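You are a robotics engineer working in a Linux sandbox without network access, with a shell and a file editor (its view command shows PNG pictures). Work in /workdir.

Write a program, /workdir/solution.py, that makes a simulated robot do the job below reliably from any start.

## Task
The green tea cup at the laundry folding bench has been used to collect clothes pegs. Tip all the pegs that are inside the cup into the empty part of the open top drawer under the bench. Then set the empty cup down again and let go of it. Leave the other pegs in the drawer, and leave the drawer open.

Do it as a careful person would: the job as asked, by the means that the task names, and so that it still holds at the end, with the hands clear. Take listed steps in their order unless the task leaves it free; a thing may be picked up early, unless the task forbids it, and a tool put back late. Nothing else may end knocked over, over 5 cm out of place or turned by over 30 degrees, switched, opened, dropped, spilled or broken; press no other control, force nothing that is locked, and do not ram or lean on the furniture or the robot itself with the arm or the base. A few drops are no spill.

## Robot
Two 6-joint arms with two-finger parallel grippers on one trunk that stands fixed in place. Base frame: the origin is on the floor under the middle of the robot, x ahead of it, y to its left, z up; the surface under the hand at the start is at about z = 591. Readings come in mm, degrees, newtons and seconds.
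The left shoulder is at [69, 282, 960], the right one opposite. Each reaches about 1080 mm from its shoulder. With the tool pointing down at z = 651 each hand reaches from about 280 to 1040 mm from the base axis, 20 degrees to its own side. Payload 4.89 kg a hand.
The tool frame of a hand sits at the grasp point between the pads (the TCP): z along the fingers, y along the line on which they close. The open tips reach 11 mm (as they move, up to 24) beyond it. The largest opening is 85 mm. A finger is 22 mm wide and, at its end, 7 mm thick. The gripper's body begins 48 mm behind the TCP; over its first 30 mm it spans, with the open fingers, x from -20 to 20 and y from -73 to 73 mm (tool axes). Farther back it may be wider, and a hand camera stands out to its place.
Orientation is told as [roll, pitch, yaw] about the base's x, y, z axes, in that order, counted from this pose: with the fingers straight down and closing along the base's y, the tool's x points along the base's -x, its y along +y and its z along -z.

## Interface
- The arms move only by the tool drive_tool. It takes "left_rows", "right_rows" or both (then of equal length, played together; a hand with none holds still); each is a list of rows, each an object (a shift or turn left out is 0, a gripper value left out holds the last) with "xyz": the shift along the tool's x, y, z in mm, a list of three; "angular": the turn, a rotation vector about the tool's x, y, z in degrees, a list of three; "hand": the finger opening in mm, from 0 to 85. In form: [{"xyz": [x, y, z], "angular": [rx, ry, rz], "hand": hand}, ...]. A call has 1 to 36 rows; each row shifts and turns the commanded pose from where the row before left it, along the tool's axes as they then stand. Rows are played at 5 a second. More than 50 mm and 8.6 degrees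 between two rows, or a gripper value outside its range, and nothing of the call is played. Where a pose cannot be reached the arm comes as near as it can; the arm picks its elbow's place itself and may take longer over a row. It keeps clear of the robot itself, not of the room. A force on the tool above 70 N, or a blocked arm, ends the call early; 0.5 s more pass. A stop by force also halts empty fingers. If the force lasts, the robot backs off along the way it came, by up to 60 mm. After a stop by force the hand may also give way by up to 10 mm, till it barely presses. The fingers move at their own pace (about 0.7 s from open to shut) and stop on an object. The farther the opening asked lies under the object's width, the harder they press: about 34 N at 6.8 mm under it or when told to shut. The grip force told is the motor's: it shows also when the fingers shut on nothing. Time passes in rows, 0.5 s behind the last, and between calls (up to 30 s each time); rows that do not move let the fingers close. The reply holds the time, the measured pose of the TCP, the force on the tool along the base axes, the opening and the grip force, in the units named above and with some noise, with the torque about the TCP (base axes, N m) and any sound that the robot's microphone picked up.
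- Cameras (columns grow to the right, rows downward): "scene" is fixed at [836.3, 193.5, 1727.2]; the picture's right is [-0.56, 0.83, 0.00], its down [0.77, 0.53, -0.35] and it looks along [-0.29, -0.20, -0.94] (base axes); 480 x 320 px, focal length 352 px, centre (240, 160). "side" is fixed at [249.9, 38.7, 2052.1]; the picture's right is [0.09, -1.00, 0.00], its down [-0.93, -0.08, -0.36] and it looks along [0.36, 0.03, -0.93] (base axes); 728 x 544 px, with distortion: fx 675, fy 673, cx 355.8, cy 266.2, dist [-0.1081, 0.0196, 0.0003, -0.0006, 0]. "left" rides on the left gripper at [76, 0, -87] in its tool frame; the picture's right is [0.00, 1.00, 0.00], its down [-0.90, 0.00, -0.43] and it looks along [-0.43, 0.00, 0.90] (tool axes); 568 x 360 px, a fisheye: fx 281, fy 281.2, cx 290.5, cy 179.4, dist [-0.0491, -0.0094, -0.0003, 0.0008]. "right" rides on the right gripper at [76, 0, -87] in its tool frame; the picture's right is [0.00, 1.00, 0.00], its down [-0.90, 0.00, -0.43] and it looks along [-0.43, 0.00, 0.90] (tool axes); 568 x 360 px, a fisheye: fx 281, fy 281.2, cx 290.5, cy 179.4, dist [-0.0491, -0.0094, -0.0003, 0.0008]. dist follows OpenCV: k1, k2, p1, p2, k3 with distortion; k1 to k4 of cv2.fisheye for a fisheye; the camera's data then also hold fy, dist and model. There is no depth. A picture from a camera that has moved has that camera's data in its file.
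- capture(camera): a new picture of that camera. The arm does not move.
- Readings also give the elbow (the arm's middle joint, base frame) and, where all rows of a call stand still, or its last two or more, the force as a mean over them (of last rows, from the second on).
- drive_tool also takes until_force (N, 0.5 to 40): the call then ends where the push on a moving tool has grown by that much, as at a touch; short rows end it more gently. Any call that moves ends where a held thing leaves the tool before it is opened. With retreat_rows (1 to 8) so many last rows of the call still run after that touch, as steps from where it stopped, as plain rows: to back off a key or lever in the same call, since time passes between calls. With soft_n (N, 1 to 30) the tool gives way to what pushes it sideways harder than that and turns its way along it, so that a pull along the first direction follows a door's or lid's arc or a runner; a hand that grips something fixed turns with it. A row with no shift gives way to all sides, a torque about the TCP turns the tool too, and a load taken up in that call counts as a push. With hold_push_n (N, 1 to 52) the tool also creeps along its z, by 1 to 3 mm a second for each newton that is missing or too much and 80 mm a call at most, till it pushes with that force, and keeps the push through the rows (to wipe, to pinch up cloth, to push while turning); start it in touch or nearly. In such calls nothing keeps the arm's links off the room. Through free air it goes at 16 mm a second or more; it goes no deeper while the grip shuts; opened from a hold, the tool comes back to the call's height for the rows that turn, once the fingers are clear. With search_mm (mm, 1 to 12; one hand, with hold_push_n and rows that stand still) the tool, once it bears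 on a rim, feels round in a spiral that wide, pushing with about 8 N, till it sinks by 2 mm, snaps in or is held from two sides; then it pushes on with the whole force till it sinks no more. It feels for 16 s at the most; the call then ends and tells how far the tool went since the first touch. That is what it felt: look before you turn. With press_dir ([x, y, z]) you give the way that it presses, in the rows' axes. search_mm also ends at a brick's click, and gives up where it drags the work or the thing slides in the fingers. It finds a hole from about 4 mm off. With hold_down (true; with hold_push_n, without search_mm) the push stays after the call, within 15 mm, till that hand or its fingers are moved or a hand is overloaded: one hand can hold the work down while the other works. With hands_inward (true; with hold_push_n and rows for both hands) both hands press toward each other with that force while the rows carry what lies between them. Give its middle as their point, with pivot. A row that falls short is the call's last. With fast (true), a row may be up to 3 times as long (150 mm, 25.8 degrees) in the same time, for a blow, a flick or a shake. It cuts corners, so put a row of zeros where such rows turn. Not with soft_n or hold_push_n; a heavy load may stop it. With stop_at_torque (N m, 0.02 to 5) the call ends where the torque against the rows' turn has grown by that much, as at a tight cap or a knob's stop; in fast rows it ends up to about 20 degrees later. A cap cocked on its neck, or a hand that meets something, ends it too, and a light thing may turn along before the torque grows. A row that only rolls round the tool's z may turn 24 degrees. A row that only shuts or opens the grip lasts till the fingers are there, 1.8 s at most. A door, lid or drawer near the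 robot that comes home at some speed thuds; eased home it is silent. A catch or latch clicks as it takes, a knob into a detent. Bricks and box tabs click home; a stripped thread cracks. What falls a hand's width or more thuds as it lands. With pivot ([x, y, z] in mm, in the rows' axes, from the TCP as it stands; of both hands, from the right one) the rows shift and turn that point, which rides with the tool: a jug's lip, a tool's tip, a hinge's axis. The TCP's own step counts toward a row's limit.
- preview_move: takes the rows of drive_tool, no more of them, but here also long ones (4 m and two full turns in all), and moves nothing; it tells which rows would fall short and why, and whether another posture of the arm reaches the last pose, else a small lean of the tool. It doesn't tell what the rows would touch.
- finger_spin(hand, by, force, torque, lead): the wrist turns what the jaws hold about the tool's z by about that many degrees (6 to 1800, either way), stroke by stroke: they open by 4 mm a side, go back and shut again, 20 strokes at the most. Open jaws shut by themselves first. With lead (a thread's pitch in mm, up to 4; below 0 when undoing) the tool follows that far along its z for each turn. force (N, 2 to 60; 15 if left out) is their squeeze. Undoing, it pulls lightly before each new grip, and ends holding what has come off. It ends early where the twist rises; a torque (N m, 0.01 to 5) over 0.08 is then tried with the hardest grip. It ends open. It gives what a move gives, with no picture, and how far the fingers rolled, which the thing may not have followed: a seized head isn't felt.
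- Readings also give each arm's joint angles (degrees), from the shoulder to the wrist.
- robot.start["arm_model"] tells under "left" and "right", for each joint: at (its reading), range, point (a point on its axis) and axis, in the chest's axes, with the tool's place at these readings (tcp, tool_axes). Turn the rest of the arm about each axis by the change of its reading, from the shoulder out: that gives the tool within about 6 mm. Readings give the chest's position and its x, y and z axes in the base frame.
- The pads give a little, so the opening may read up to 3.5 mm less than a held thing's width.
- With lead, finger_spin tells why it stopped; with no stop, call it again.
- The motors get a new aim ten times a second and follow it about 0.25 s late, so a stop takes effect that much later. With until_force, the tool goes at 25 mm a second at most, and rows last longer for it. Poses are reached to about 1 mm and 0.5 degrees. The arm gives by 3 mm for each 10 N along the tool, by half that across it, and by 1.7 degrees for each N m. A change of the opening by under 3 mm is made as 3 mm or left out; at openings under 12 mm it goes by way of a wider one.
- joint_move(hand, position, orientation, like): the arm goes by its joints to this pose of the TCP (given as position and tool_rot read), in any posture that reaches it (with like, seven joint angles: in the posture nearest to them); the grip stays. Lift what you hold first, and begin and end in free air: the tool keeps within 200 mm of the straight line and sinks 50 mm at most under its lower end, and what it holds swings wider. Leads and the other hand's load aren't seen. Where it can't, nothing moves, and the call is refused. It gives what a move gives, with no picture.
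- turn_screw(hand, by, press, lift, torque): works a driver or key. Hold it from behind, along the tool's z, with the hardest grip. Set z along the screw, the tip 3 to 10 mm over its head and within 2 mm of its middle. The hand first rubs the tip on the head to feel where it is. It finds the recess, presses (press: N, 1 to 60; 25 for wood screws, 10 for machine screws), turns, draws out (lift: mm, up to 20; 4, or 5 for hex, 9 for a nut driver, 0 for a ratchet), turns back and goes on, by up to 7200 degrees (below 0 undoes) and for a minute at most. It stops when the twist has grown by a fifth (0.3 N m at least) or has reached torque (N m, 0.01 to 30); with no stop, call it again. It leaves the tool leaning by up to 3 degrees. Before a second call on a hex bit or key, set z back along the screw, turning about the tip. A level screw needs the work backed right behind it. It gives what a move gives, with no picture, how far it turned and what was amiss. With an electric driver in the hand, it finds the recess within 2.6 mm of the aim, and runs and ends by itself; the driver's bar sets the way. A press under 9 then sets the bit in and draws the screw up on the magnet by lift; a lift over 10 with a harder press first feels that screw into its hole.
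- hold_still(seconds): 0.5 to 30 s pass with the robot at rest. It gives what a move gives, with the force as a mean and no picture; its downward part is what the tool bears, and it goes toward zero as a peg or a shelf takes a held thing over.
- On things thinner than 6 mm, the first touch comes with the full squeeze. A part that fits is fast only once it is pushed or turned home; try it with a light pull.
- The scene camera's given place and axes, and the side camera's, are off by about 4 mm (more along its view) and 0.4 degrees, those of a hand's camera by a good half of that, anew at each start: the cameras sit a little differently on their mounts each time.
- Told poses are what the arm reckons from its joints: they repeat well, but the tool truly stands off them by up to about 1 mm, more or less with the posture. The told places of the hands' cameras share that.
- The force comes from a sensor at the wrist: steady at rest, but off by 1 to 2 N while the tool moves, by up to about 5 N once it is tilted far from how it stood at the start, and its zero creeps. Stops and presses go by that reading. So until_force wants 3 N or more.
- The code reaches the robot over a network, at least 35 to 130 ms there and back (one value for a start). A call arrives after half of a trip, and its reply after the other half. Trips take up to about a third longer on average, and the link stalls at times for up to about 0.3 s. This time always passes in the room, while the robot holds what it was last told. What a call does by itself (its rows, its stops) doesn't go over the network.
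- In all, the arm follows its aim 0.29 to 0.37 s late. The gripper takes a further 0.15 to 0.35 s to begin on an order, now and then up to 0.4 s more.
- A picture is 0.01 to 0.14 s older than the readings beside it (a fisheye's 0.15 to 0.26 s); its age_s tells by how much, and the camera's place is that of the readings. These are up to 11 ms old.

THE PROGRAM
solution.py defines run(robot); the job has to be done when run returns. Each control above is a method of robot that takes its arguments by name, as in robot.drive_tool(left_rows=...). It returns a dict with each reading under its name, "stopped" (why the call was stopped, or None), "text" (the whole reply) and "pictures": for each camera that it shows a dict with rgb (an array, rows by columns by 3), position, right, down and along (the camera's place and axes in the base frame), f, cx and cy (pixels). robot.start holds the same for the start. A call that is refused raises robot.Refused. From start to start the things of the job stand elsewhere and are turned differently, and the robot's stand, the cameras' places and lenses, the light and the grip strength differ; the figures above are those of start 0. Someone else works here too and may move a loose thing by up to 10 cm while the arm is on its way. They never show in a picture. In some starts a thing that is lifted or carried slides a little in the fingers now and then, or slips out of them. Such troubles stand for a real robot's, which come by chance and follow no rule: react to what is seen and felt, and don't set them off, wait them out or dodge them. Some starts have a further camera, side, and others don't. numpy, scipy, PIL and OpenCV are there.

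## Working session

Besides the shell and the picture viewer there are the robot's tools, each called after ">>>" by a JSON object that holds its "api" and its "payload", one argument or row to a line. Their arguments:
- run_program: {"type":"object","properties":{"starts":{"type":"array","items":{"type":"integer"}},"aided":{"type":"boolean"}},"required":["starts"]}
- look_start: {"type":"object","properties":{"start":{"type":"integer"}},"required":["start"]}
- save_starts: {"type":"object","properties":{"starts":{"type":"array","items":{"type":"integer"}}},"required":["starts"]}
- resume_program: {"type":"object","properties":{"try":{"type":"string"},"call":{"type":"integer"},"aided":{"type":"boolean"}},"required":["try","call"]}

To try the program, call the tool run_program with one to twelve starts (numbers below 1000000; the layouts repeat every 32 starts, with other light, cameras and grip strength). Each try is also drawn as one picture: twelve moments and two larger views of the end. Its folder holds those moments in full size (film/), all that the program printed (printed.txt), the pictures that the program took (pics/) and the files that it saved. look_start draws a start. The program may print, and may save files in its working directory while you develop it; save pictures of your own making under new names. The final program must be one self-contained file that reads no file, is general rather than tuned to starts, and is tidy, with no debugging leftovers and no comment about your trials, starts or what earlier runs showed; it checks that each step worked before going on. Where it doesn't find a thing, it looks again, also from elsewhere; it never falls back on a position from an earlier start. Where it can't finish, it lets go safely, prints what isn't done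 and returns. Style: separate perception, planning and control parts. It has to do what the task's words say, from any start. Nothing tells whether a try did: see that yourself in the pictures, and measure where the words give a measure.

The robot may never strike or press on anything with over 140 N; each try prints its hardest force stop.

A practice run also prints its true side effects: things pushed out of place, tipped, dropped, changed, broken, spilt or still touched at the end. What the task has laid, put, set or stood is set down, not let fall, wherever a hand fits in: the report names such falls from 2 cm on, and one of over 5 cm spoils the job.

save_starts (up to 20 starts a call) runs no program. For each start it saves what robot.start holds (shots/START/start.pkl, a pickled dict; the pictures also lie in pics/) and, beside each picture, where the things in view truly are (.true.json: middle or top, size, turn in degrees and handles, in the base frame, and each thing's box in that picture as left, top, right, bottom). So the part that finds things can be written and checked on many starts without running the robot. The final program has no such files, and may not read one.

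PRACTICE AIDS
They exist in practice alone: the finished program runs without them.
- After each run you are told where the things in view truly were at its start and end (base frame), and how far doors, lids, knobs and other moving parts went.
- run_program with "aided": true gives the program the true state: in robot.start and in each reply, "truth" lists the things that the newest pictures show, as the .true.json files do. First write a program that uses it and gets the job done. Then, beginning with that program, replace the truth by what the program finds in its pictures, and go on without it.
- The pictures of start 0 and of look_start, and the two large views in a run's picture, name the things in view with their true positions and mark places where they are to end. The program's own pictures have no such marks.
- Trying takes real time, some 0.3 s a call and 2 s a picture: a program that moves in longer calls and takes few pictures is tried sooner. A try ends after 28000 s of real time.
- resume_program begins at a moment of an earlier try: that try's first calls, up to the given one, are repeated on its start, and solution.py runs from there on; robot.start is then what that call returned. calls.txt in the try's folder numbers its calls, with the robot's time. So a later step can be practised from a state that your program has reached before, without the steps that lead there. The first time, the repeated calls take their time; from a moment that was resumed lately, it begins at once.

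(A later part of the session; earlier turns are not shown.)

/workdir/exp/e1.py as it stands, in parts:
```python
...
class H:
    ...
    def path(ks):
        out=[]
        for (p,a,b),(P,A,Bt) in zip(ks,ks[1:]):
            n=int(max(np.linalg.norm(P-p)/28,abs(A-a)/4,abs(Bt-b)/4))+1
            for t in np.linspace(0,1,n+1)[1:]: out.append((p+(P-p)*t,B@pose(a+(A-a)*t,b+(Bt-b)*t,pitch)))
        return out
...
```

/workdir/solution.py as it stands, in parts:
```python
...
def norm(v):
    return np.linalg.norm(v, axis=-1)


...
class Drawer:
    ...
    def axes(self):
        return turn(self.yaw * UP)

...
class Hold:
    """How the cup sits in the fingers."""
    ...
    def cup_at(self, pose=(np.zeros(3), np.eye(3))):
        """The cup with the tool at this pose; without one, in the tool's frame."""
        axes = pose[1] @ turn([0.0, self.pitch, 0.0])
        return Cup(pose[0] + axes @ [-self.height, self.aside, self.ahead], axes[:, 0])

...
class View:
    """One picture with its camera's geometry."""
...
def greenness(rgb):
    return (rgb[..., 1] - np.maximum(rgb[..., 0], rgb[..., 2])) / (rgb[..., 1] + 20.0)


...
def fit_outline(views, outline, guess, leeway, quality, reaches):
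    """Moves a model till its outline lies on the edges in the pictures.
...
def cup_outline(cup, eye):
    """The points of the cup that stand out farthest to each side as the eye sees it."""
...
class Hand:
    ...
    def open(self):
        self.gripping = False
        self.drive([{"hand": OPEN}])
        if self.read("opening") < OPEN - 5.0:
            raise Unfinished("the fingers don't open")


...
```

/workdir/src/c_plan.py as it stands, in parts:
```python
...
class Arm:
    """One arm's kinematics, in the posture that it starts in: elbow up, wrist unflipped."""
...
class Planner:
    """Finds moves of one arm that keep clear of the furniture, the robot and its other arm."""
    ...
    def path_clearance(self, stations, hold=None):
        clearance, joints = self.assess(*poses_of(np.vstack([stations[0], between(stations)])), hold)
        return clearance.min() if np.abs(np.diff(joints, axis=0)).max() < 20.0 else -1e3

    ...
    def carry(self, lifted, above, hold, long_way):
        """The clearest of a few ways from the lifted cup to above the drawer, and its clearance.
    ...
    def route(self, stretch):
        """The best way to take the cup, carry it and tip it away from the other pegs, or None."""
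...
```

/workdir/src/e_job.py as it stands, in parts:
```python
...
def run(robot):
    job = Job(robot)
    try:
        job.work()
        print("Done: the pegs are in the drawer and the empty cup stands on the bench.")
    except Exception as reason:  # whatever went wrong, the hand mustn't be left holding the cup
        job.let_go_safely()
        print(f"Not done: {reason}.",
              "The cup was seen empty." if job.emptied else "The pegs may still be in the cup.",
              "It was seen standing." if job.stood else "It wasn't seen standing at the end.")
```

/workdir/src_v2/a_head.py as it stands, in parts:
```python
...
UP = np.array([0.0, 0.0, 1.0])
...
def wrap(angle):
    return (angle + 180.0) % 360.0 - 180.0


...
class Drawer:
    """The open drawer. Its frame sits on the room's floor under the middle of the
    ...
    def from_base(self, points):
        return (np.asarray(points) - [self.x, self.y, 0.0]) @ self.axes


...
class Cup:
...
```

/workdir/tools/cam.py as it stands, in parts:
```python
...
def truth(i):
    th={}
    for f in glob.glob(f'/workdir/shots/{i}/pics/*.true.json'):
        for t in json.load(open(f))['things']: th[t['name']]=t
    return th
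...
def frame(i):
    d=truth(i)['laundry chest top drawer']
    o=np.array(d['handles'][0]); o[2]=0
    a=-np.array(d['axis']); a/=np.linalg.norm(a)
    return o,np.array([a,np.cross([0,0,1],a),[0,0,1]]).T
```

View /workdir/v/strip.png

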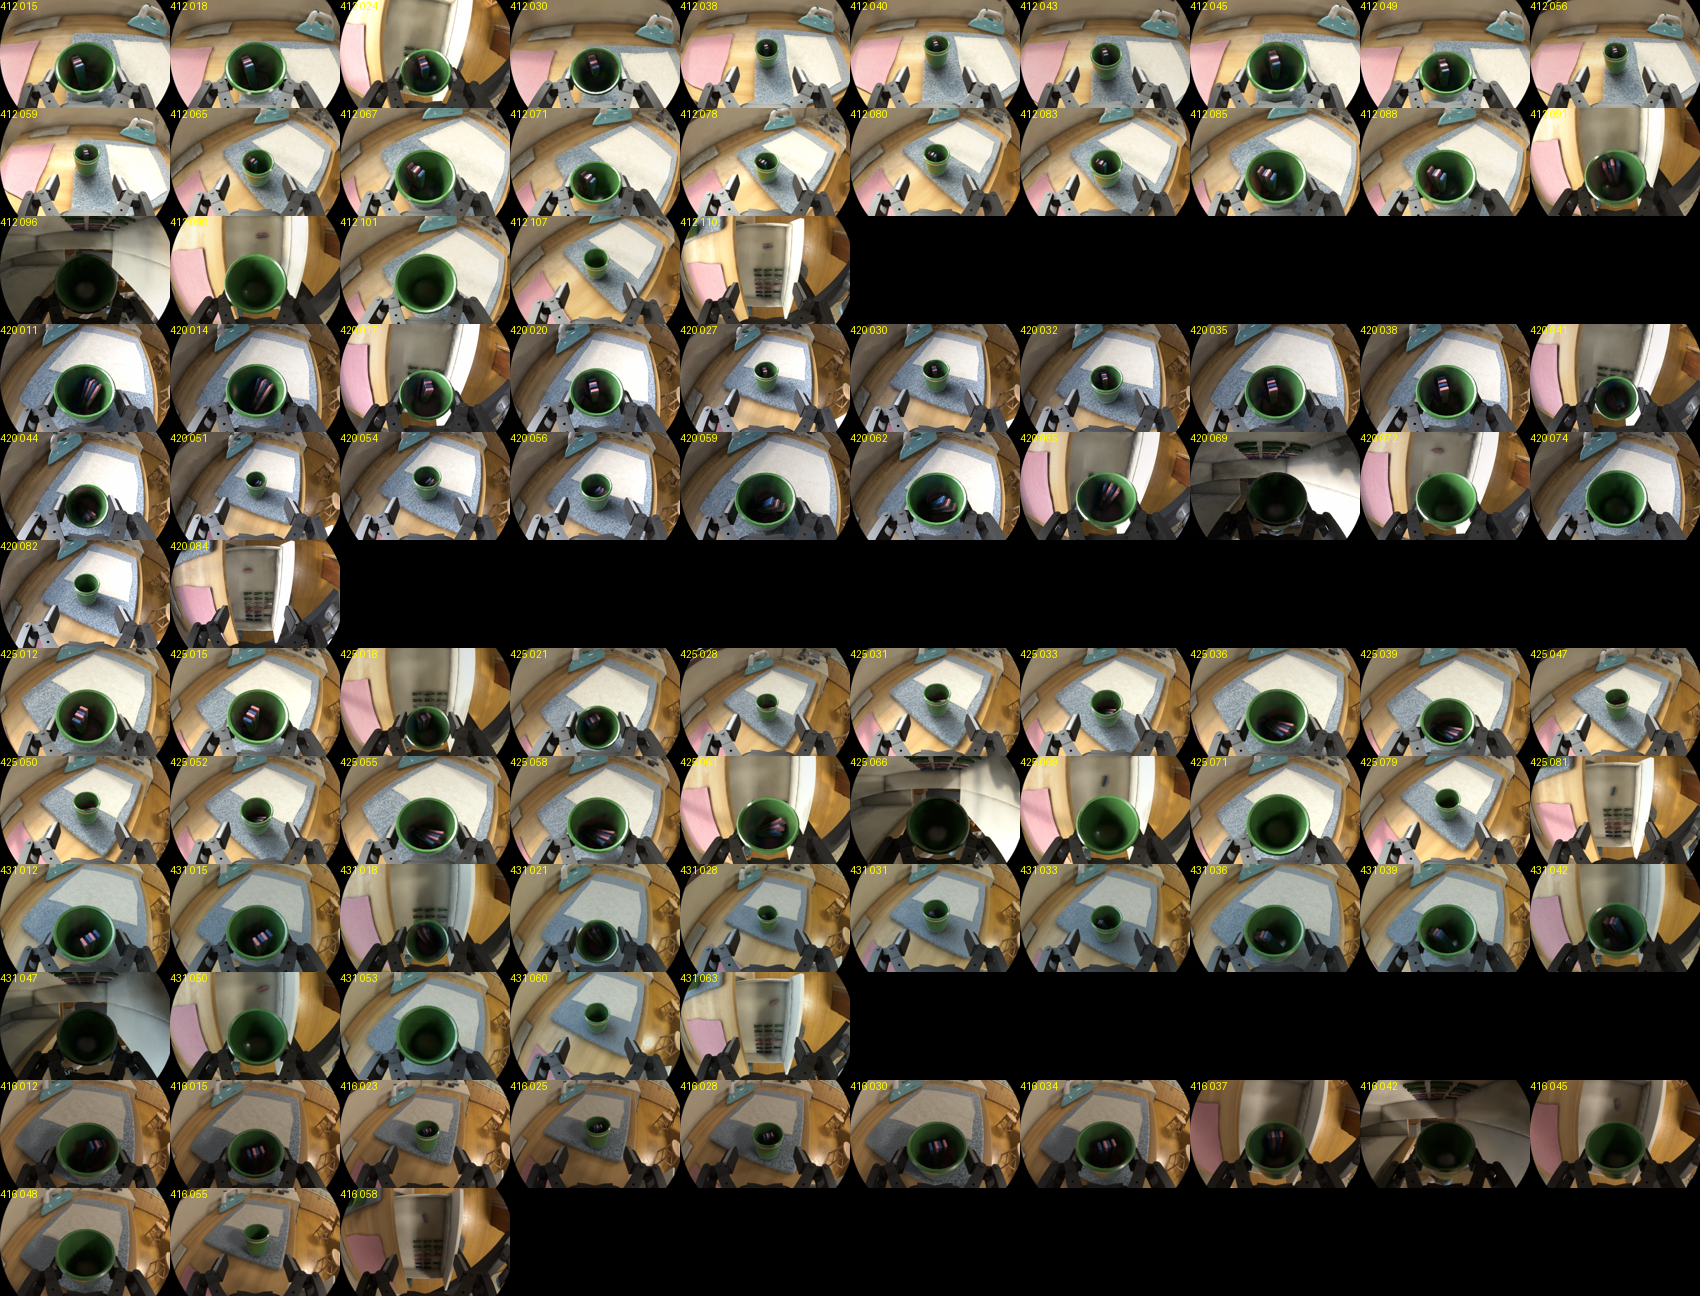

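View /workdir/v/ends.png

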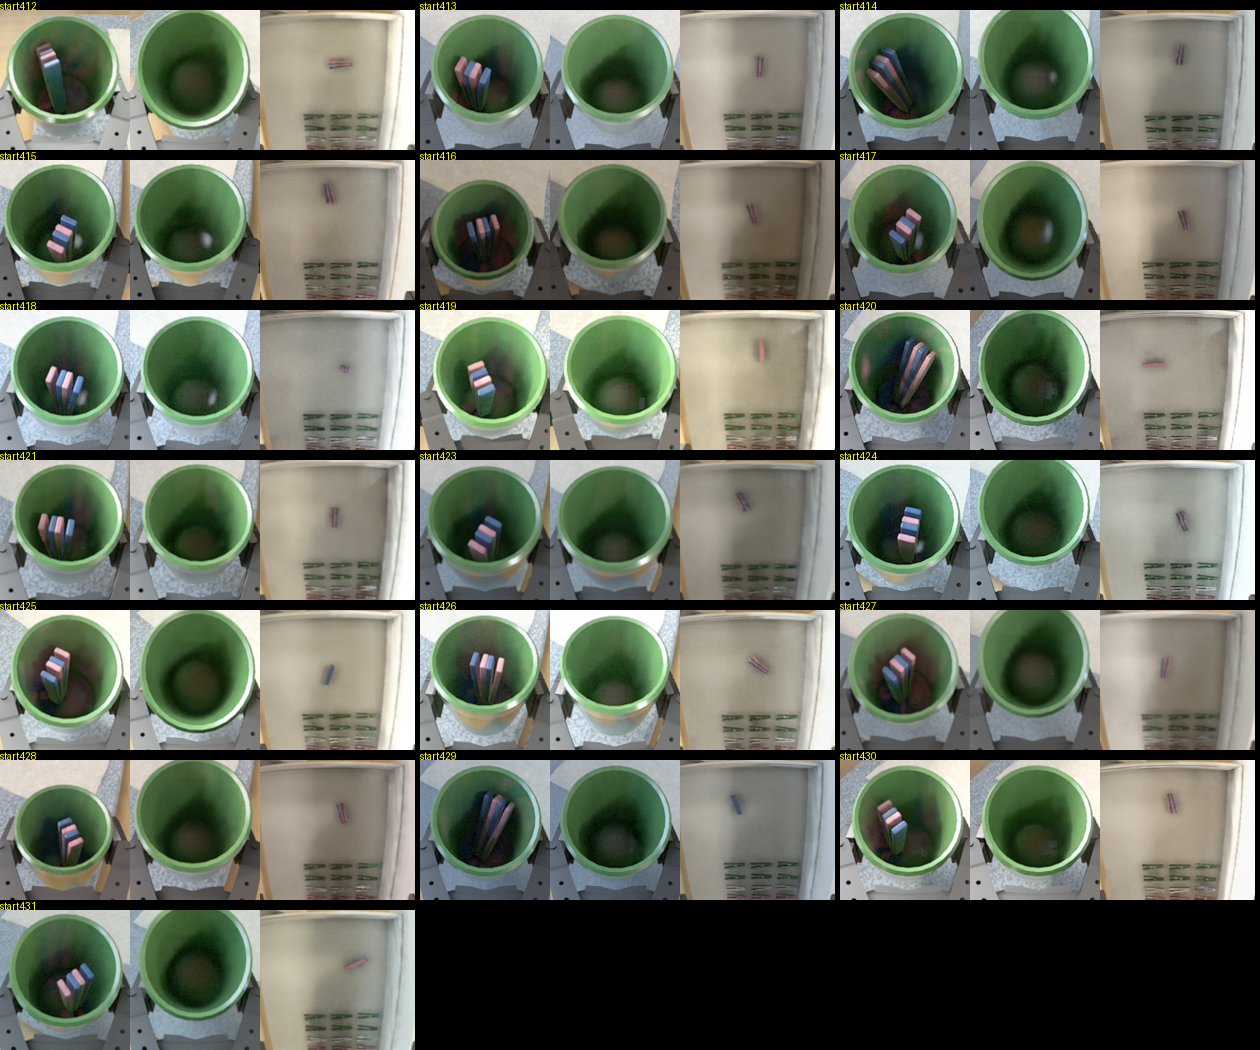

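```bash
cd /workdir && cat runs/020_start422/pics/014_right.json; echo; cat > tools/slides.py <<'EOF'
import sys,glob,json,numpy as np
from PIL import Image
sys.path.insert(0,'/workdir')
import solution as S
CAM=np.array([[0,1,0],[-0.90,0,-0.43],[-0.43,0,0.90]]); CAM=CAM/np.linalg.norm(CAM,axis=1)[:,None]
def load(f):
    j=json.load(open(f[:-4]+'.json')); j['rgb']=np.array(Image.open(f).convert('RGB')); return j
for r in sys.argv[1:]:
    out=[]
    for f in sorted(glob.glob(r+'/pics/*_right.png'))[4:-2]:
        j=load(f); v=S.View(j)
        R=v.axes.T@CAM; p=v.eye-R@np.array([76,0,-87.])
        g=(S.greenness(v.rgb)>0.08)[200:,200:380].mean()
        if g<0.25: continue
        best=None
        for pitch in (20,26,32):
            def outline(values, eye): return S.cup_outline(S.Hold(*values).cup_at((p,R)), eye)
            for sl in (0,12,24,36):
                val,fo=S.fit_outline([v],outline,[pitch,46+sl,1.5,0],[2.5,10,1.2,3],S.green_beyond,(24,12,6,3,3))
                if best is None or fo[0]>best[1]: best=(val,fo[0])
        out.append('%s:%.0f/%.0f(%.0f)'%(f.split('/')[-1][:3],best[0][0],best[0][1],best[1]*100))
    print(r[-3:],' '.join(out))
EOF
OMP_NUM_THREADS=1 python3 tools/slides.py $(for s in 400 409 412 416 420 422 425 428 431; do ls -d runs/*_start$s | tail -1; done)
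```

```text
{"position": [686.5, -608.9, 1061.2], "right": [-0.926, -0.3775, -0.0001], "down": [-0.3026, 0.7424, -0.5977], "along": [0.2258, -0.5534, -0.8017], "f": 281.0, "cx": 290.5, "cy": 179.4, "fy": 281.2, "dist": [-0.0491, -0.0094, -0.0003, 0.0008], "model": "fisheye", "age_s": 0.176}
400 011:22/44(82) 014:29/77(98) 029:22/45(73) 033:23/45(80) 036:22/45(85) 041:22/45(87) 044:26/44(85) 047:26/44(75)
409 011:17/46(92) 014:17/63(85) 029:18/45(92) 033:18/46(73) 036:23/41(82) 041:24/41(93) 044:26/38(90) 047:13/29(35)
412 015:22/46(83) 018:22/46(78) 024:32/69(77) 030:31/68(97) 045:22/47(93) 049:20/64(85) 067:26/47(83) 071:21/69(78) 085:25/47(90) 088:27/48(93) 091:26/47(80) 096:34/44(80) 098:34/44(92) 101:34/45(92)
416 012:24/46(75) 015:21/58(78) 030:22/47(68) 034:23/48(73) 037:23/48(90) 042:22/48(83) 045:23/48(92) 048:23/48(75)
420 011:26/46(83) 014:27/46(78) 017:29/59(80) 020:28/59(67) 035:26/47(83) 038:28/47(83) 041:31/80(63) 044:39/85(67) 059:26/46(83) 062:26/47(73) 065:26/47(85) 069:26/47(85) 072:26/47(87) 074:31/45(93)
422 011:26/47(78) 014:26/47(72)
425 012:26/46(77) 015:26/46(80) 018:23/85(72) 021:34/85(78) 036:30/47(88) 039:23/62(78) 055:29/47(80) 058:28/46(82) 061:26/46(92) 066:30/45(93) 069:32/44(95) 071:36/44(92)
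428 011:17/45(83) 014:19/63(82) 029:18/44(83) 033:17/44(82) 035:18/44(88) 041:25/41(85) 044:26/41(80) 047:29/42(82)
431 012:29/47(92) 015:26/46(80) 018:36/82(70) 021:37/88(78) 036:26/47(83) 039:26/48(87) 042:28/48(87) 047:32/46(92) 050:32/45(97) 053:36/43(95)
```

```bash
cd /workdir && for d in runs/*; do echo "$(basename $d) $(wc -l < $d/calls.txt) $(tail -2 $d/printed.txt | tr '\n' ' ' | sed 's/Done: the pegs are in the drawer and the empty cup stands on the bench./OK/' | cut -c1-130)"; done | head -110
```

```text
003_start0 50   err [-0.8  0.1  0.7] 0.23     survey right [('tea cup', [920.0, -24.0, 911.0], 0), ('clothes peg', [653.0, -84.0, 596.0], 0), ('
004_start1 26   [25] drive_tool t=66.4 16 right [643.2, -175.5, 1050.8] F [-0.2, 0.4, 0.1] open 85.1 0.0     [26] capture right [('tea cup', [99
004_start2 5   [5] drive_tool t=20.8 6 right [894.2, -20.3, 976.9] F [-0.1, 0.2, 0.0] open 85.1 0.0   Not done: the arm fell short of a pose 
004_start3 24   [24] drive_tool t=64.6 12 right [852.7, 13.2, 979.8] F [-0.3, -1.0, -0.8] open 85.0 0.0   Not done: the arm fell short of a pose
004_start4 27   [26] drive_tool t=69.2 17 right [637.0, -170.6, 1050.1] F [0.5, 0.0, 0.3] open 85.1 0.1     [27] capture right [('tea cup', [990
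004_start5 23   [23] drive_tool t=61.0 12 right [870.6, -9.6, 970.2] F [-1.2, -2.1, -2.1] open 84.8 0.1   Not done: the arm fell short of a pose
004_start6 7   [7] drive_tool t=21.9 8 right [707.7, -618.8, 941.4] F [-0.2, -0.6, -0.1] open 85.1 0.1   Not done: the arm fell short of a pose
005_start6 10 {'stopped': None, 'text': "right hand would fall short: row 1 (row 1: the arm would meet the robot's body; short by 50.0 mm and 0.
006_start0 104 low q6=-90: 0:ok  20:ok  40:ok  60:ok  75:ok  90:ok  120:ok  150:ok   low q6=0: 0:ok  20:ok  40:ok  60:ok  75:ok  90:ok  120:ok  1
007_start0 93 right q4=170: -170:ok  -160:ok  -150:ok  -140:150  -130:148  -120:150  -110:148  -100:150  -90:152  -80:157  -70:162  -60:ok  -50:
008_start4 32 5 centre [993. -56. 910.] 0 short -6.1 height 50.9 84.8 [-3.7  3.   7. ] 6 centre [996. -58. 910.] 0 short -4.8 height 50.0 84.8 [
009_start10 26   [25] drive_tool t=65.7 17 right [637.4, -99.0, 1050.7] F [0.2, 0.0, -1.1] open 84.8 0.0     [26] capture right [('tea cup', [900
009_start11 27   [26] drive_tool t=67.7 17 right [637.7, -103.7, 1051.3] F [0.7, 0.3, -0.3] open 85.1 0.0     [27] capture right [('tea cup', [95
009_start12 27   [26] drive_tool t=69.5 17 right [675.6, -137.9, 1051.5] F [-0.5, 0.6, -0.5] open 85.3 0.0     [27] capture right [('tea cup', [9
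009_start13 26   [25] drive_tool t=67.7 20 right [671.7, -139.8, 1051.4] F [0.4, 0.4, -0.4] open 84.8 0.0     [26] capture right [('tea cup', [10
009_start14 27   [26] drive_tool t=68.5 23 right [671.1, -138.5, 1050.1] F [-0.1, 0.2, 0.4] open 85.2 0.1     [27] capture right [('tea cup', [10
009_start15 26   [25] drive_tool t=64.5 18 right [674.6, -134.7, 1050.5] F [-0.3, 0.1, -0.3] open 84.8 0.0     [26] capture right [('tea cup', [9
009_start25 26   [25] drive_tool t=68.2 24 right [336.0, -473.8, 1049.4] F [-0.3, 0.4, 1.0] open 84.7 0.1     [26] capture right [('tea cup', [56
009_start28 30   [29] drive_tool t=95.0 2 right [675.7, -64.4, 1049.2] F [0.5, 0.3, -0.1] open 85.2 0.0     [30] capture right [('tea cup', [1015
009_start6 26   [25] drive_tool t=68.5 22 right [382.4, -474.9, 1050.5] F [0.0, -0.7, -0.4] open 85.1 0.0     [26] capture right [('tea cup', [7
009_start7 26   [25] drive_tool t=67.3 20 right [643.6, -177.9, 1050.0] F [1.1, 0.5, -0.7] open 85.3 0.0     [26] capture right [('tea cup', [89
009_start8 27   [26] drive_tool t=68.6 17 right [642.1, -103.6, 1049.7] F [0.4, 0.1, -0.2] open 85.3 0.0     [27] capture right [('tea cup', [91
009_start9 26   [25] drive_tool t=68.4 24 right [711.3, -101.0, 1050.3] F [0.1, 0.0, -0.1] open 84.9 0.0     [26] capture right [('tea cup', [10
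010_start14 48 Done: the pegs lie in the drawer and the empty cup stands on the bench. grip 27/73 REGRIP grip 27/52 26/53 26/54 empty 26/53 empty
010_start28 37 Done: the pegs lie in the drawer and the empty cup stands on the bench. grip 22/51 21/53 22/54 empty 21/53 empty 25/51 127.4 
010_start5 48 Done: the pegs lie in the drawer and the empty cup stands on the bench. grip 24/49 24/82 REGRIP 26/81 grip 23/49 22/48 22/50 empty
010_start9 29 Done: the pegs lie in the drawer and the empty cup stands on the bench. grip 29/52 28/51 27/52 empty 27/51 empty 28/52 75.2 
011_start16 30 Done: the pegs lie in the drawer and the empty cup stands on the bench. grip 22/45 22/45 22/47 empty 22/45 empty 23/46 78.1 
011_start17 29 Done: the pegs lie in the drawer and the empty cup stands on the bench. grip 18/51 18/52 18/53 empty 17/52 empty 18/51 77.0 
011_start18 29 Done: the pegs lie in the drawer and the empty cup stands on the bench. grip 22/52 22/52 26/52 empty 33/48 empty 34/38 74.5 
011_start19 29 Done: the pegs lie in the drawer and the empty cup stands on the bench. grip 23/47 22/47 22/48 empty 22/47 empty 24/46 75.8 
011_start20 28 Done: the pegs lie in the drawer and the empty cup stands on the bench. grip 30/52 29/51 29/52 empty 29/49 empty 29/50 73.8 
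011_start21 29 Done: the pegs lie in the drawer and the empty cup stands on the bench. grip 23/48 22/48 23/48 empty 22/48 empty 23/48 74.7 
011_start22 29 Done: the pegs lie in the drawer and the empty cup stands on the bench. grip 22/48 24/49 21/54 empty 24/49 empty 24/48 72.3 
011_start23 29 Done: the pegs lie in the drawer and the empty cup stands on the bench. grip 22/51 22/50 23/52 empty 23/50 empty 22/51 78.3 
011_start24 29 Done: the pegs lie in the drawer and the empty cup stands on the bench. grip 23/50 23/50 23/50 empty 23/50 empty 23/50 74.2 
011_start26 28 Done: the pegs lie in the drawer and the empty cup stands on the bench. grip 27/48 27/48 28/50 empty 28/49 empty 28/49 71.1 
011_start27 30 Done: the pegs lie in the drawer and the empty cup stands on the bench. grip 22/48 24/48 28/48 empty 28/47 empty 29/46 76.6 
011_start29 30 Done: the pegs lie in the drawer and the empty cup stands on the bench. grip 23/49 22/49 22/51 empty 23/49 empty 23/49 75.9 
012_start100 29 Done: the pegs lie in the drawer and the empty cup stands on the bench. grip 30/53 27/53 24/55 empty 27/53 empty 27/52 72.7 
012_start101 29 Done: the pegs lie in the drawer and the empty cup stands on the bench. grip 22/48 25/46 30/43 empty 33/41 empty 36/41 73.9 
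012_start102 28 Done: the pegs lie in the drawer and the empty cup stands on the bench. grip 29/49 29/50 31/49 empty 34/47 empty 37/46 71.2 
012_start103 29 Done: the pegs lie in the drawer and the empty cup stands on the bench. grip 24/49 22/51 24/51 empty 22/51 empty 24/49 75.2 
012_start104 30 Done: the pegs lie in the drawer and the empty cup stands on the bench. grip 23/49 22/50 23/51 empty 23/50 empty 22/49 75.7 
012_start105 30 Done: the pegs lie in the drawer and the empty cup stands on the bench. grip 29/49 29/48 26/49 empty 26/48 empty 29/49 75.8 
012_start106 30 Done: the pegs lie in the drawer and the empty cup stands on the bench. grip 23/51 22/51 23/53 empty 22/51 empty 22/51 77.7 
012_start107 29 Done: the pegs lie in the drawer and the empty cup stands on the bench. grip 26/49 26/50 30/55 empty 34/49 empty 35/48 71.3 
012_start108 30 Done: the pegs lie in the drawer and the empty cup stands on the bench. grip 23/50 24/49 23/52 empty 23/49 empty 23/50 74.5 
012_start109 59 Done: the pegs lie in the drawer and the empty cup stands on the bench. grip 30/76 REGRIP grip 17/63 REGRIP grip 29/51 29/46 27/47
012_start110 30 Done: the pegs lie in the drawer and the empty cup stands on the bench. grip 27/51 27/55 27/53 empty 28/51 empty 31/47 75.7 
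012_start111 29 Done: the pegs lie in the drawer and the empty cup stands on the bench. grip 22/48 21/48 22/49 empty 22/48 empty 22/48 72.1 
013_start200 30 Done: the pegs lie in the drawer and the empty cup stands on the bench. 
013_start201 30 Done: the pegs lie in the drawer and the empty cup stands on the bench. 
013_start202 32 Done: the pegs lie in the drawer and the empty cup stands on the bench. 
013_start203 29 Done: the pegs lie in the drawer and the empty cup stands on the bench. 
014_start0 39 Done: the pegs lie in the drawer and the empty cup stands on the bench. grip 23/46 22/47 22/49 empty 23/48 empty 23/46 113.8 
014_start1 36 Done: the pegs lie in the drawer and the empty cup stands on the bench. grip 31/44 31/45 32/45 empty 33/44 empty 34/43 88.0 
014_start10 28 Done: the pegs lie in the drawer and the empty cup stands on the bench. grip 21/46 23/46 28/48 empty 28/47 empty 28/46 69.8 
014_start12 37 Done: the pegs lie in the drawer and the empty cup stands on the bench. grip 23/45 23/45 23/46 23/45 23/46 empty 23/45 empty 23/45
014_start13 25 Not done: injected. The pegs may still be in the cup. It wasn't seen standing at the end. grip 27/46 26/46 27/46 68.3 
014_start2 34 Done: the pegs lie in the drawer and the empty cup stands on the bench. CHANGE CHANGE grip 23/45 22/46 22/47 empty 22/46 empty 22/
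014_start3 47 Done: the pegs lie in the drawer and the empty cup stands on the bench. RELOOK grip 23/60 REGRIP grip 23/46 21/46 22/48 empty 26/4
014_start4 32 Done: the pegs lie in the drawer and the empty cup stands on the bench. RELOOK grip 27/47 27/49 27/50 empty 27/48 empty 27/47 79.8
014_start7 35 Done: the pegs lie in the drawer and the empty cup stands on the bench. RELOOK RELOOK grip 22/45 22/45 22/46 empty 22/45 empty 22/
014_start8 43 Done: the pegs lie in the drawer and the empty cup stands on the bench. grip grip 22/45 22/45 22/47 empty 22/45 empty 22/45 97.2 
015_start16 31 Not done: the cup can't be found standing on the bench. The pegs may still be in the cup. It wasn't seen standing at the end. grip
015_start18 33 Not done: the fingers can't be brought round the cup. The pegs may still be in the cup. It was seen standing. grip RELOOK RELOOK R
015_start19 21 Not done: the arm fell short of a pose. The pegs may still be in the cup. It wasn't seen standing at the end. grip 22/42 21/42 57.
016_start320 29 Done: the pegs lie in the drawer and the empty cup stands on the bench. 
016_start321 28 Done: the pegs lie in the drawer and the empty cup stands on the bench. 
016_start322 29 Done: the pegs lie in the drawer and the empty cup stands on the bench. 
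016_start323 29 Done: the pegs lie in the drawer and the empty cup stands on the bench. 
016_start324 28 Done: the pegs lie in the drawer and the empty cup stands on the bench. 
016_start325 29 Done: the pegs lie in the drawer and the empty cup stands on the bench. 
016_start326 28 Done: the pegs lie in the drawer and the empty cup stands on the bench. 
016_start327 29 Done: the pegs lie in the drawer and the empty cup stands on the bench. 
016_start328 29 Done: the pegs lie in the drawer and the empty cup stands on the bench. 
016_start329 29 Done: the pegs lie in the drawer and the empty cup stands on the bench. 
016_start330 29 Done: the pegs lie in the drawer and the empty cup stands on the bench. 
016_start331 29 Done: the pegs lie in the drawer and the empty cup stands on the bench. 
017_start13 29 Done: the pegs lie in the drawer and the empty cup stands on the bench. grip 27/46 26/46 26/48 empty 27/47 empty 27/46 74.1 
017_start17 48 Done: the pegs lie in the drawer and the empty cup stands on the bench. grip 18/46 24/63 REGRIP 24/62 grip 17/43 17/45 17/45 empty
017_start22 28 Done: the pegs lie in the drawer and the empty cup stands on the bench. grip 30/45 31/55 35/55 empty 29/54 empty 34/54 69.8 
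017_start25 28 Done: the pegs lie in the drawer and the empty cup stands on the bench. grip 29/45 26/45 27/46 empty 30/47 empty 32/46 71.6 
017_start28 37 Done: the pegs lie in the drawer and the empty cup stands on the bench. grip 26/47 27/48 27/49 empty 27/50 empty 27/48 126.2 
017_start329 28 Done: the pegs lie in the drawer and the empty cup stands on the bench. grip 27/45 26/45 23/50 empty 26/45 empty 27/45 72.7 
017_start330 29 Done: the pegs lie in the drawer and the empty cup stands on the bench. grip 19/45 18/44 19/45 empty 19/44 empty 17/38 77.1 
017_start331 29 Done: the pegs lie in the drawer and the empty cup stands on the bench. grip 30/46 27/46 27/47 empty 27/46 empty 27/44 72.8 
018_start400 44 OK 
018_start401 29 OK 
018_start402 29 OK 
018_start403 29 OK 
018_start404 30 OK 
018_start405 29 OK 
018_start406 29 OK 
018_start407 30 OK 
018_start408 30 OK 
018_start409 44 OK 
018_start410 30 OK 
018_start411 29 OK 
019_start412 87 OK 
019_start413 29 OK 
019_start414 29 OK 
019_start415 29 OK 
019_start416 45 OK 
019_start417 29 OK 
019_start418 30 OK 
019_start419 30 OK 
019_start420 66 OK 
019_start421 30 OK 
```

```bash
cd /workdir && cp -r src src_v3 && cp solution.py solution_v3.py && cat tools/data.py; for t in 30 31 32 33 34; do echo "--- t$t"; head -12 tools/t$t.py | cut -c1-200; done; ls shots | sort -n | tr '\n' ' '; python3 -c "
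import pickle
s=pickle.load(open('shots/0/start.pkl','rb')); print(s['arm_model']['right']['range'])"; cat shots/6/pics/000_scene.true.json | head -c 1200
```

```text
import pickle,glob,numpy as np
from scipy.spatial.transform import Rotation
def shots(pattern):
    for f in sorted(glob.glob(pattern)):
        r=pickle.load(open(f,'rb')); t=r['readings']; c=r['cam']; sd=c if c in('left','right') else 'right'
        R=Rotation.from_euler('xyz',t[sd+'_tool_rot'],degrees=True).as_matrix()@np.diag([-1.,1,-1]); p=np.array(t[sd+'_position'])
        cup=[x for x in r['reply'].get('truth',[]) if x['name']=='tea cup']
        yield dict(f=f,cam=c,pic=r['reply']['pictures'][c],pose=(p,R),open=t[sd+'_opening'],cup=cup[0] if cup else None,truth=r['reply'].get('truth',[]),dip=np.degrees(np.arctan2(-R[2,2],R[2,0]))%360)
--- t30
# margin of the floor check: in the empty stretch before (noise) and after (tipped pegs)
import sys,glob,json,numpy as np,cv2
sys.path.insert(0,'/workdir')
from PIL import Image
import solution as S
from scipy import ndimage
def pic(f):
    p=json.load(open(f[:-4]+'.json')); p['rgb']=np.array(Image.open(f).convert('RGB')); return p
def pose_of(p):
    # tool axes from the camera's axes
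    C=np.array([p['right'],p['down'],p['along']]).T
    M=np.array([[0,1,0],[-0.9,0,-0.43],[-0.43,0,0.9]],float); M/=np.linalg.norm(M,axis=1,keepdims=True)
--- t31
import sys,time,os; sys.path.insert(0,'tools')
from cam import load,truth,frame
exec(open('src/a_head.py').read()+open('src/b_perc.py').read()+open('src/c_plan.py').read())
GRIP_HEIGHT=float(os.environ.get("G",50)); Hold.__init__.__defaults__=(GRIP_HEIGHT,0.0,0.0)
np.set_printoptions(precision=0,suppress=True,linewidth=200)
for i in map(int,sys.argv[1:]):
    s=load(i); o,B=frame(i); p=o+28*B[:,0]; d=Drawer(p[0],p[1],np.degrees(np.arctan2(B[1,0],B[0,0])),274.)
    cup=Cup(np.array(truth(i)['tea cup']['centre'])-39*UP,UP)
    for a,b in ((('left','right'),) if os.environ.get('L') else (('right','left'),('left','right'))):
        arm=Arm(s,a); P=Planner(arm,Arm(s,b),d,cup); t=time.time(); r=P.route((-272,5)); t=time.time()-t
        if r is None: print(i,a,'NONE',round(t,1)); continue
        lk=P.drawer_lookouts(); t1=P.transit(arm.home,poses_of(lk[0])) if len(lk) else None; t2=P.transit(arm.solve(*poses_of(lk[0]))[0] if len(lk) else arm.home,poses_of(moved(r.grip,*LOOK)))
--- t32
import sys,glob,numpy as np,copy
sys.path.insert(0,'/workdir'); sys.path.insert(0,'/workdir/tools')
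import solution as S, data
res={}
for r in sorted(glob.glob('runs/01[012]_*')):
    sh=list(data.shots(r+'/0*_right.pkl'))
    k=next(i for i,s in enumerate(sh) if s['dip']<40 or s['dip']>300 or s['pose'][1][2,2]>-0.6)
    far,near=S.View(sh[k]['pic']),S.View(sh[k+1]['pic'])
    true=np.array(sh[k]['cup']['centre'])-39*S.UP
    row=[]
    for d in (0,6,12,20):
        for a in ((0,) if d==0 else (0,90,180,270)):
--- t33
import sys,glob,numpy as np,copy,pickle
sys.path.insert(0,'/workdir'); sys.path.insert(0,'/workdir/tools')
import solution as S, data
np.set_printoptions(precision=1,suppress=True,linewidth=200)
for r in sorted(glob.glob('runs/01[0124]_*')):
    sh=list(data.shots(r+'/0*_right.pkl'))
    L=[l for l in open(r+'/log.txt') if l.startswith('fit_drawer')][-1].split(); d=S.Drawer(*map(float,L[1:5]))
    # the last far/near pair before the first grip
    g=next((i for i,s in enumerate(sh) if s['open']<80),None)
    if g is None: continue
    far,near=S.View(sh[g-3]['pic']),S.View(sh[g-2]['pic']); true=np.array(sh[g-3]['cup']['centre'])-39*S.UP
    c0=S.search_cup([far],d); line=r[5:].ljust(14)
--- t34
import sys,glob,numpy as np
sys.path.insert(0,'/workdir'); sys.path.insert(0,'/workdir/tools')
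import solution as S, data
A=[];Ly=[];G=[];T=[]
for r in sorted(glob.glob('runs/01[01245]_*')):
    sh=list(data.shots(r+'/0*_right.pkl'))
    L=[l for l in open(r+'/log.txt') if l.startswith('fit_drawer')][-1].split(); d=S.Drawer(*map(float,L[1:5]))
    for s in sh:
        if s['open']>80 and s['cup'] and s['pose'][1][2,2]>-0.6 and s['cup']['centre'][2]>850:
            true=np.array(s['cup']['centre'])-39*S.UP; v=S.View(s['pic']); dist=S.norm(true-s['pose'][0])
            if dist>140:
                c=S.search_cup([v],d); f=0 if c is None else S.fit_cup([v],c)[1][0]
0 1 2 3 4 5 6 7 8 9 10 11 12 13 14 15 16 17 18 19 20 21 22 23 24 25 26 27 28 29 30 31 32 33 34 35 36 37 38 39 [[-170.0, 170.0], [-95.0, 112.0], [0.0, 0.0], [2.0, 164.0], [-66.0, 273.0], [-170.0, 170.0], [-175.0, 175.0]]
{"time_s": 0.0, "things": [{"name": "tea cup", "centre": [704.0, -650.0, 911.0], "size": [68.0, 65.0, 78.0], "yaw": -27.0, "tilt": 0, "foot_top_z": [872.0, 950.0], "box": [266, 250, 296, 286]}, {"name": "laundry chest top drawer", "centre": [396.0, -310.0, 644.0], "handles": [[198.0, -310.0, 711.0]], "moves": "slides", "axis": [-1.0, 0.0, 0.0], "now": 300.0, "shut_open": [0.0, 420.0], "box": [139, 92, 273, 252]}, {"name": "clothes peg", "centre": [704.0, -658.0, 907.0], "size": [9.0, 60.0, 11.0], "yaw": 7.0, "tilt": 117, "foot_top_z": [878.0, 937.0]}, {"name": "clothes peg", "centre": [700.0, -659.0, 907.0], "size": [9.0, 60.0, 11.0], "yaw": 6.0, "tilt": 116, "foot_top_z": [878.0, 937.0]}, {"name": "clothes peg jaw", "centre": [709.0, -658.0, 908.0], "moves": "turns", "axis": [0.09, -0.89, -0.45], "pivot": [704.0, -656.0, 904.0], "now": 5.7, "shut_open": [0.0, 17.0]}]}
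```

```bash
cd /workdir && cat > tools/t40.py <<'EOF'
import sys,time,os,pickle; sys.path.insert(0,'tools'); sys.path.insert(0,'/workdir')
from cam import load,truth,frame
from solution_v3 import *
np.set_printoptions(precision=0,suppress=True,linewidth=200)
for i in map(int,sys.argv[1:]):
    s=load(i); o,B=frame(i); p=o+28*B[:,0]; d=Drawer(p[0],p[1],np.degrees(np.arctan2(B[1,0],B[0,0])),274.)
    cup=Cup(np.array(truth(i)['tea cup']['centre'])-39*UP,UP)
    P=Planner(Arm(s,'right'),Arm(s,'left'),d,cup); r=P.route((-272,5))
    lifted,above=r.carry[0],r.carry[2]
    a,b=d.from_base(lifted[:3]),d.from_base(above[:3]); edge=(a[0]-d.gap)/(a[0]-b[0])
    out=[]
    for tilt in (0,10,20,30):
        via=lifted+edge*np.r_[above[:3]-lifted[:3],wrap(above[3]-lifted[3]),0]; via[2]=lifted[2]+10; via[4]=r.hold.pitch+tilt
        out.append(P.path_clearance([lifted,via,*r.carry[2:]],r.hold))
    print(i,'yaw %.0f'%d.yaw,a,b,'edge %.2f'%edge,'head',np.array([lifted[3],above[3],r.carry[-1][3]]),r.hold.pitch,'via tilt',r.carry[1][4]-r.hold.pitch,'now %.0f'%P.path_clearance(r.carry,r.hold),np.array(out),flush=True)
EOF
(OMP_NUM_THREADS=1 python3 tools/t40.py $(seq 0 15) > /tmp/a.txt & OMP_NUM_THREADS=1 python3 tools/t40.py $(seq 16 31) > /tmp/b.txt; wait); cat /tmp/a.txt /tmp/b.txt
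```

```text
0 yaw 45 [ 408. -306.  953.] [151. -79. 977.] edge 0.52 head [-16. -35. -35.] 24.0 via tilt 10.0 now 36 [36. 36. 36. 36.]
1 yaw 45 [ 474. -337.  953.] [151. -79. 977.] edge 0.62 head [-28. -35. -35.] 28.0 via tilt 10.0 now 36 [36. 36. 36. 36.]
2 yaw 45 [ 397. -318.  953.] [151. -79. 977.] edge 0.50 head [-16. -35. -35.] 24.0 via tilt 10.0 now 36 [36. 36. 36. 36.]
3 yaw 45 [ 386. -307.  953.] [151. -79. 977.] edge 0.48 head [-24. -35. -35.] 24.0 via tilt 10.0 now 36 [-1000.    36.    36.    36.]
4 yaw 45 [ 484. -327.  953.] [151. -79. 977.] edge 0.63 head [-26. -35. -35.] 28.0 via tilt 10.0 now 36 [36. 36. 36. 36.]
5 yaw 45 [ 384. -330.  953.] [151. -79. 977.] edge 0.47 head [-26. -35. -35.] 24.0 via tilt 10.0 now 36 [-1000.    36.    36.    36.]
6 yaw -0 [ 477. -339.  953.] [129. -79. 977.] edge 0.58 head [-68. -80. -80.] 28.0 via tilt 10.0 now 36 [-1000.    36.    36.    36.]
7 yaw 45 [ 360. -320.  953.] [151. -79. 977.] edge 0.41 head [-20. -35. -35.] 20.0 via tilt 10.0 now 36 [36. 36. 36. 36.]
8 yaw 45 [ 399. -305.  953.] [151. -79. 977.] edge 0.50 head [-24. -35. -35.] 24.0 via tilt 10.0 now 36 [-1000.    36.    36.    36.]
9 yaw 45 [ 429. -332.  953.] [159. -78. 977.] edge 0.57 head [ -8. -45. -45.] 28.0 via tilt 10.0 now 36 [36. 36. 36. 36.]
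10 yaw 45 [ 362. -315.  953.] [151. -79. 977.] edge 0.42 head [-22. -35. -35.] 20.0 via tilt 10.0 now 36 [-1000.    30.    36.    36.]
11 yaw 45 [ 441. -321.  953.] [159. -78. 977.] edge 0.59 head [-28. -45. -45.] 28.0 via tilt 10.0 now 36 [-1000.    27.    36.    36.]
12 yaw 45 [ 354. -313.  953.] [151. -79. 977.] edge 0.39 head [-24. -35. -35.] 20.0 via tilt 10.0 now 36 [36. 36. 36. 36.]
13 yaw 45 [ 453. -335.  953.] [159. -78. 977.] edge 0.61 head [-16. -45. -45.] 28.0 via tilt 10.0 now 36 [33. 36. 36. 36.]
14 yaw 45 [ 484. -335.  953.] [159. -78. 977.] edge 0.65 head [ -6. -45. -45.] 28.0 via tilt 10.0 now 36 [35. 36. 36. 36.]
15 yaw 45 [ 448. -301.  953.] [159. -78. 977.] edge 0.60 head [-22. -45. -45.] 28.0 via tilt 10.0 now 36 [-1000.     6.    26.    36.]
16 yaw 45 [ 398. -301.  953.] [151. -79. 977.] edge 0.50 head [-18. -35. -35.] 24.0 via tilt 10.0 now 36 [36. 36. 36. 36.]
17 yaw -0 [ 370. -307.  953.] [129. -79. 977.] edge 0.40 head [-60. -80. -80.] 20.0 via tilt 10.0 now 36 [-1000.    36.    36.    36.]
18 yaw 45 [ 401. -309.  953.] [151. -79. 977.] edge 0.51 head [-20. -35. -35.] 24.0 via tilt 10.0 now 36 [-1000.    36.    36.    36.]
19 yaw 45 [ 354. -312.  953.] [151. -79. 977.] edge 0.39 head [-24. -35. -35.] 20.0 via tilt 10.0 now 36 [36. 36. 36. 36.]
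20 yaw 45 [ 432. -303.  953.] [159. -78. 977.] edge 0.58 head [ -8. -45. -45.] 28.0 via tilt 10.0 now 36 [36. 36. 36. 36.]
21 yaw 45 [ 357. -315.  953.] [151. -79. 977.] edge 0.40 head [-22. -35. -35.] 20.0 via tilt 10.0 now 36 [-1000.    36.    36.    36.]
22 yaw 45 [ 469. -310.  953.] [151. -79. 977.] edge 0.61 head [-30. -35. -35.] 28.0 via tilt 10.0 now 36 [34. 36. 36. 36.]
23 yaw 45 [ 365. -301.  953.] [151. -79. 977.] edge 0.43 head [-18. -35. -35.] 20.0 via tilt 10.0 now 33 [21. 23. 34. 36.]
24 yaw 45 [ 384. -315.  953.] [151. -79. 977.] edge 0.47 head [-26. -35. -35.] 24.0 via tilt 10.0 now 36 [35. 36. 36. 36.]
25 yaw -0 [ 384. -317.  953.] [181. -78. 977.] edge 0.54 head [-64. -90. -90.] 24.0 via tilt 10.0 now 36 [-1000. -1000.    36.    36.]
26 yaw 45 [ 479. -331.  953.] [151. -79. 977.] edge 0.63 head [-28. -35. -35.] 28.0 via tilt 10.0 now 36 [35. 36. 36. 36.]
27 yaw 45 [ 414. -341.  953.] [159. -78. 977.] edge 0.55 head [-32. -45. -45.] 28.0 via tilt 10.0 now 36 [-1000.    36.    36.    36.]
28 yaw 45 [ 480. -310.  953.] [151. -79. 977.] edge 0.63 head [ 46.  74. 325.] 24.0 via tilt 10.0 now 36 [36. 36. 36. 36.]
29 yaw 45 [ 403. -335.  953.] [151. -79. 977.] edge 0.51 head [-14. -35. -35.] 24.0 via tilt 10.0 now 36 [36. 36. 36. 36.]
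30 yaw 45 [ 411. -338.  953.] [159. -78. 977.] edge 0.54 head [-32. -45. -45.] 28.0 via tilt 10.0 now 36 [-1000.    36.    36.    36.]
31 yaw 45 [ 376. -305.  953.] [151. -79. 977.] edge 0.45 head [-28. -35. -35.] 24.0 via tilt 10.0 now 36 [35. 36. 36. 36.]
```

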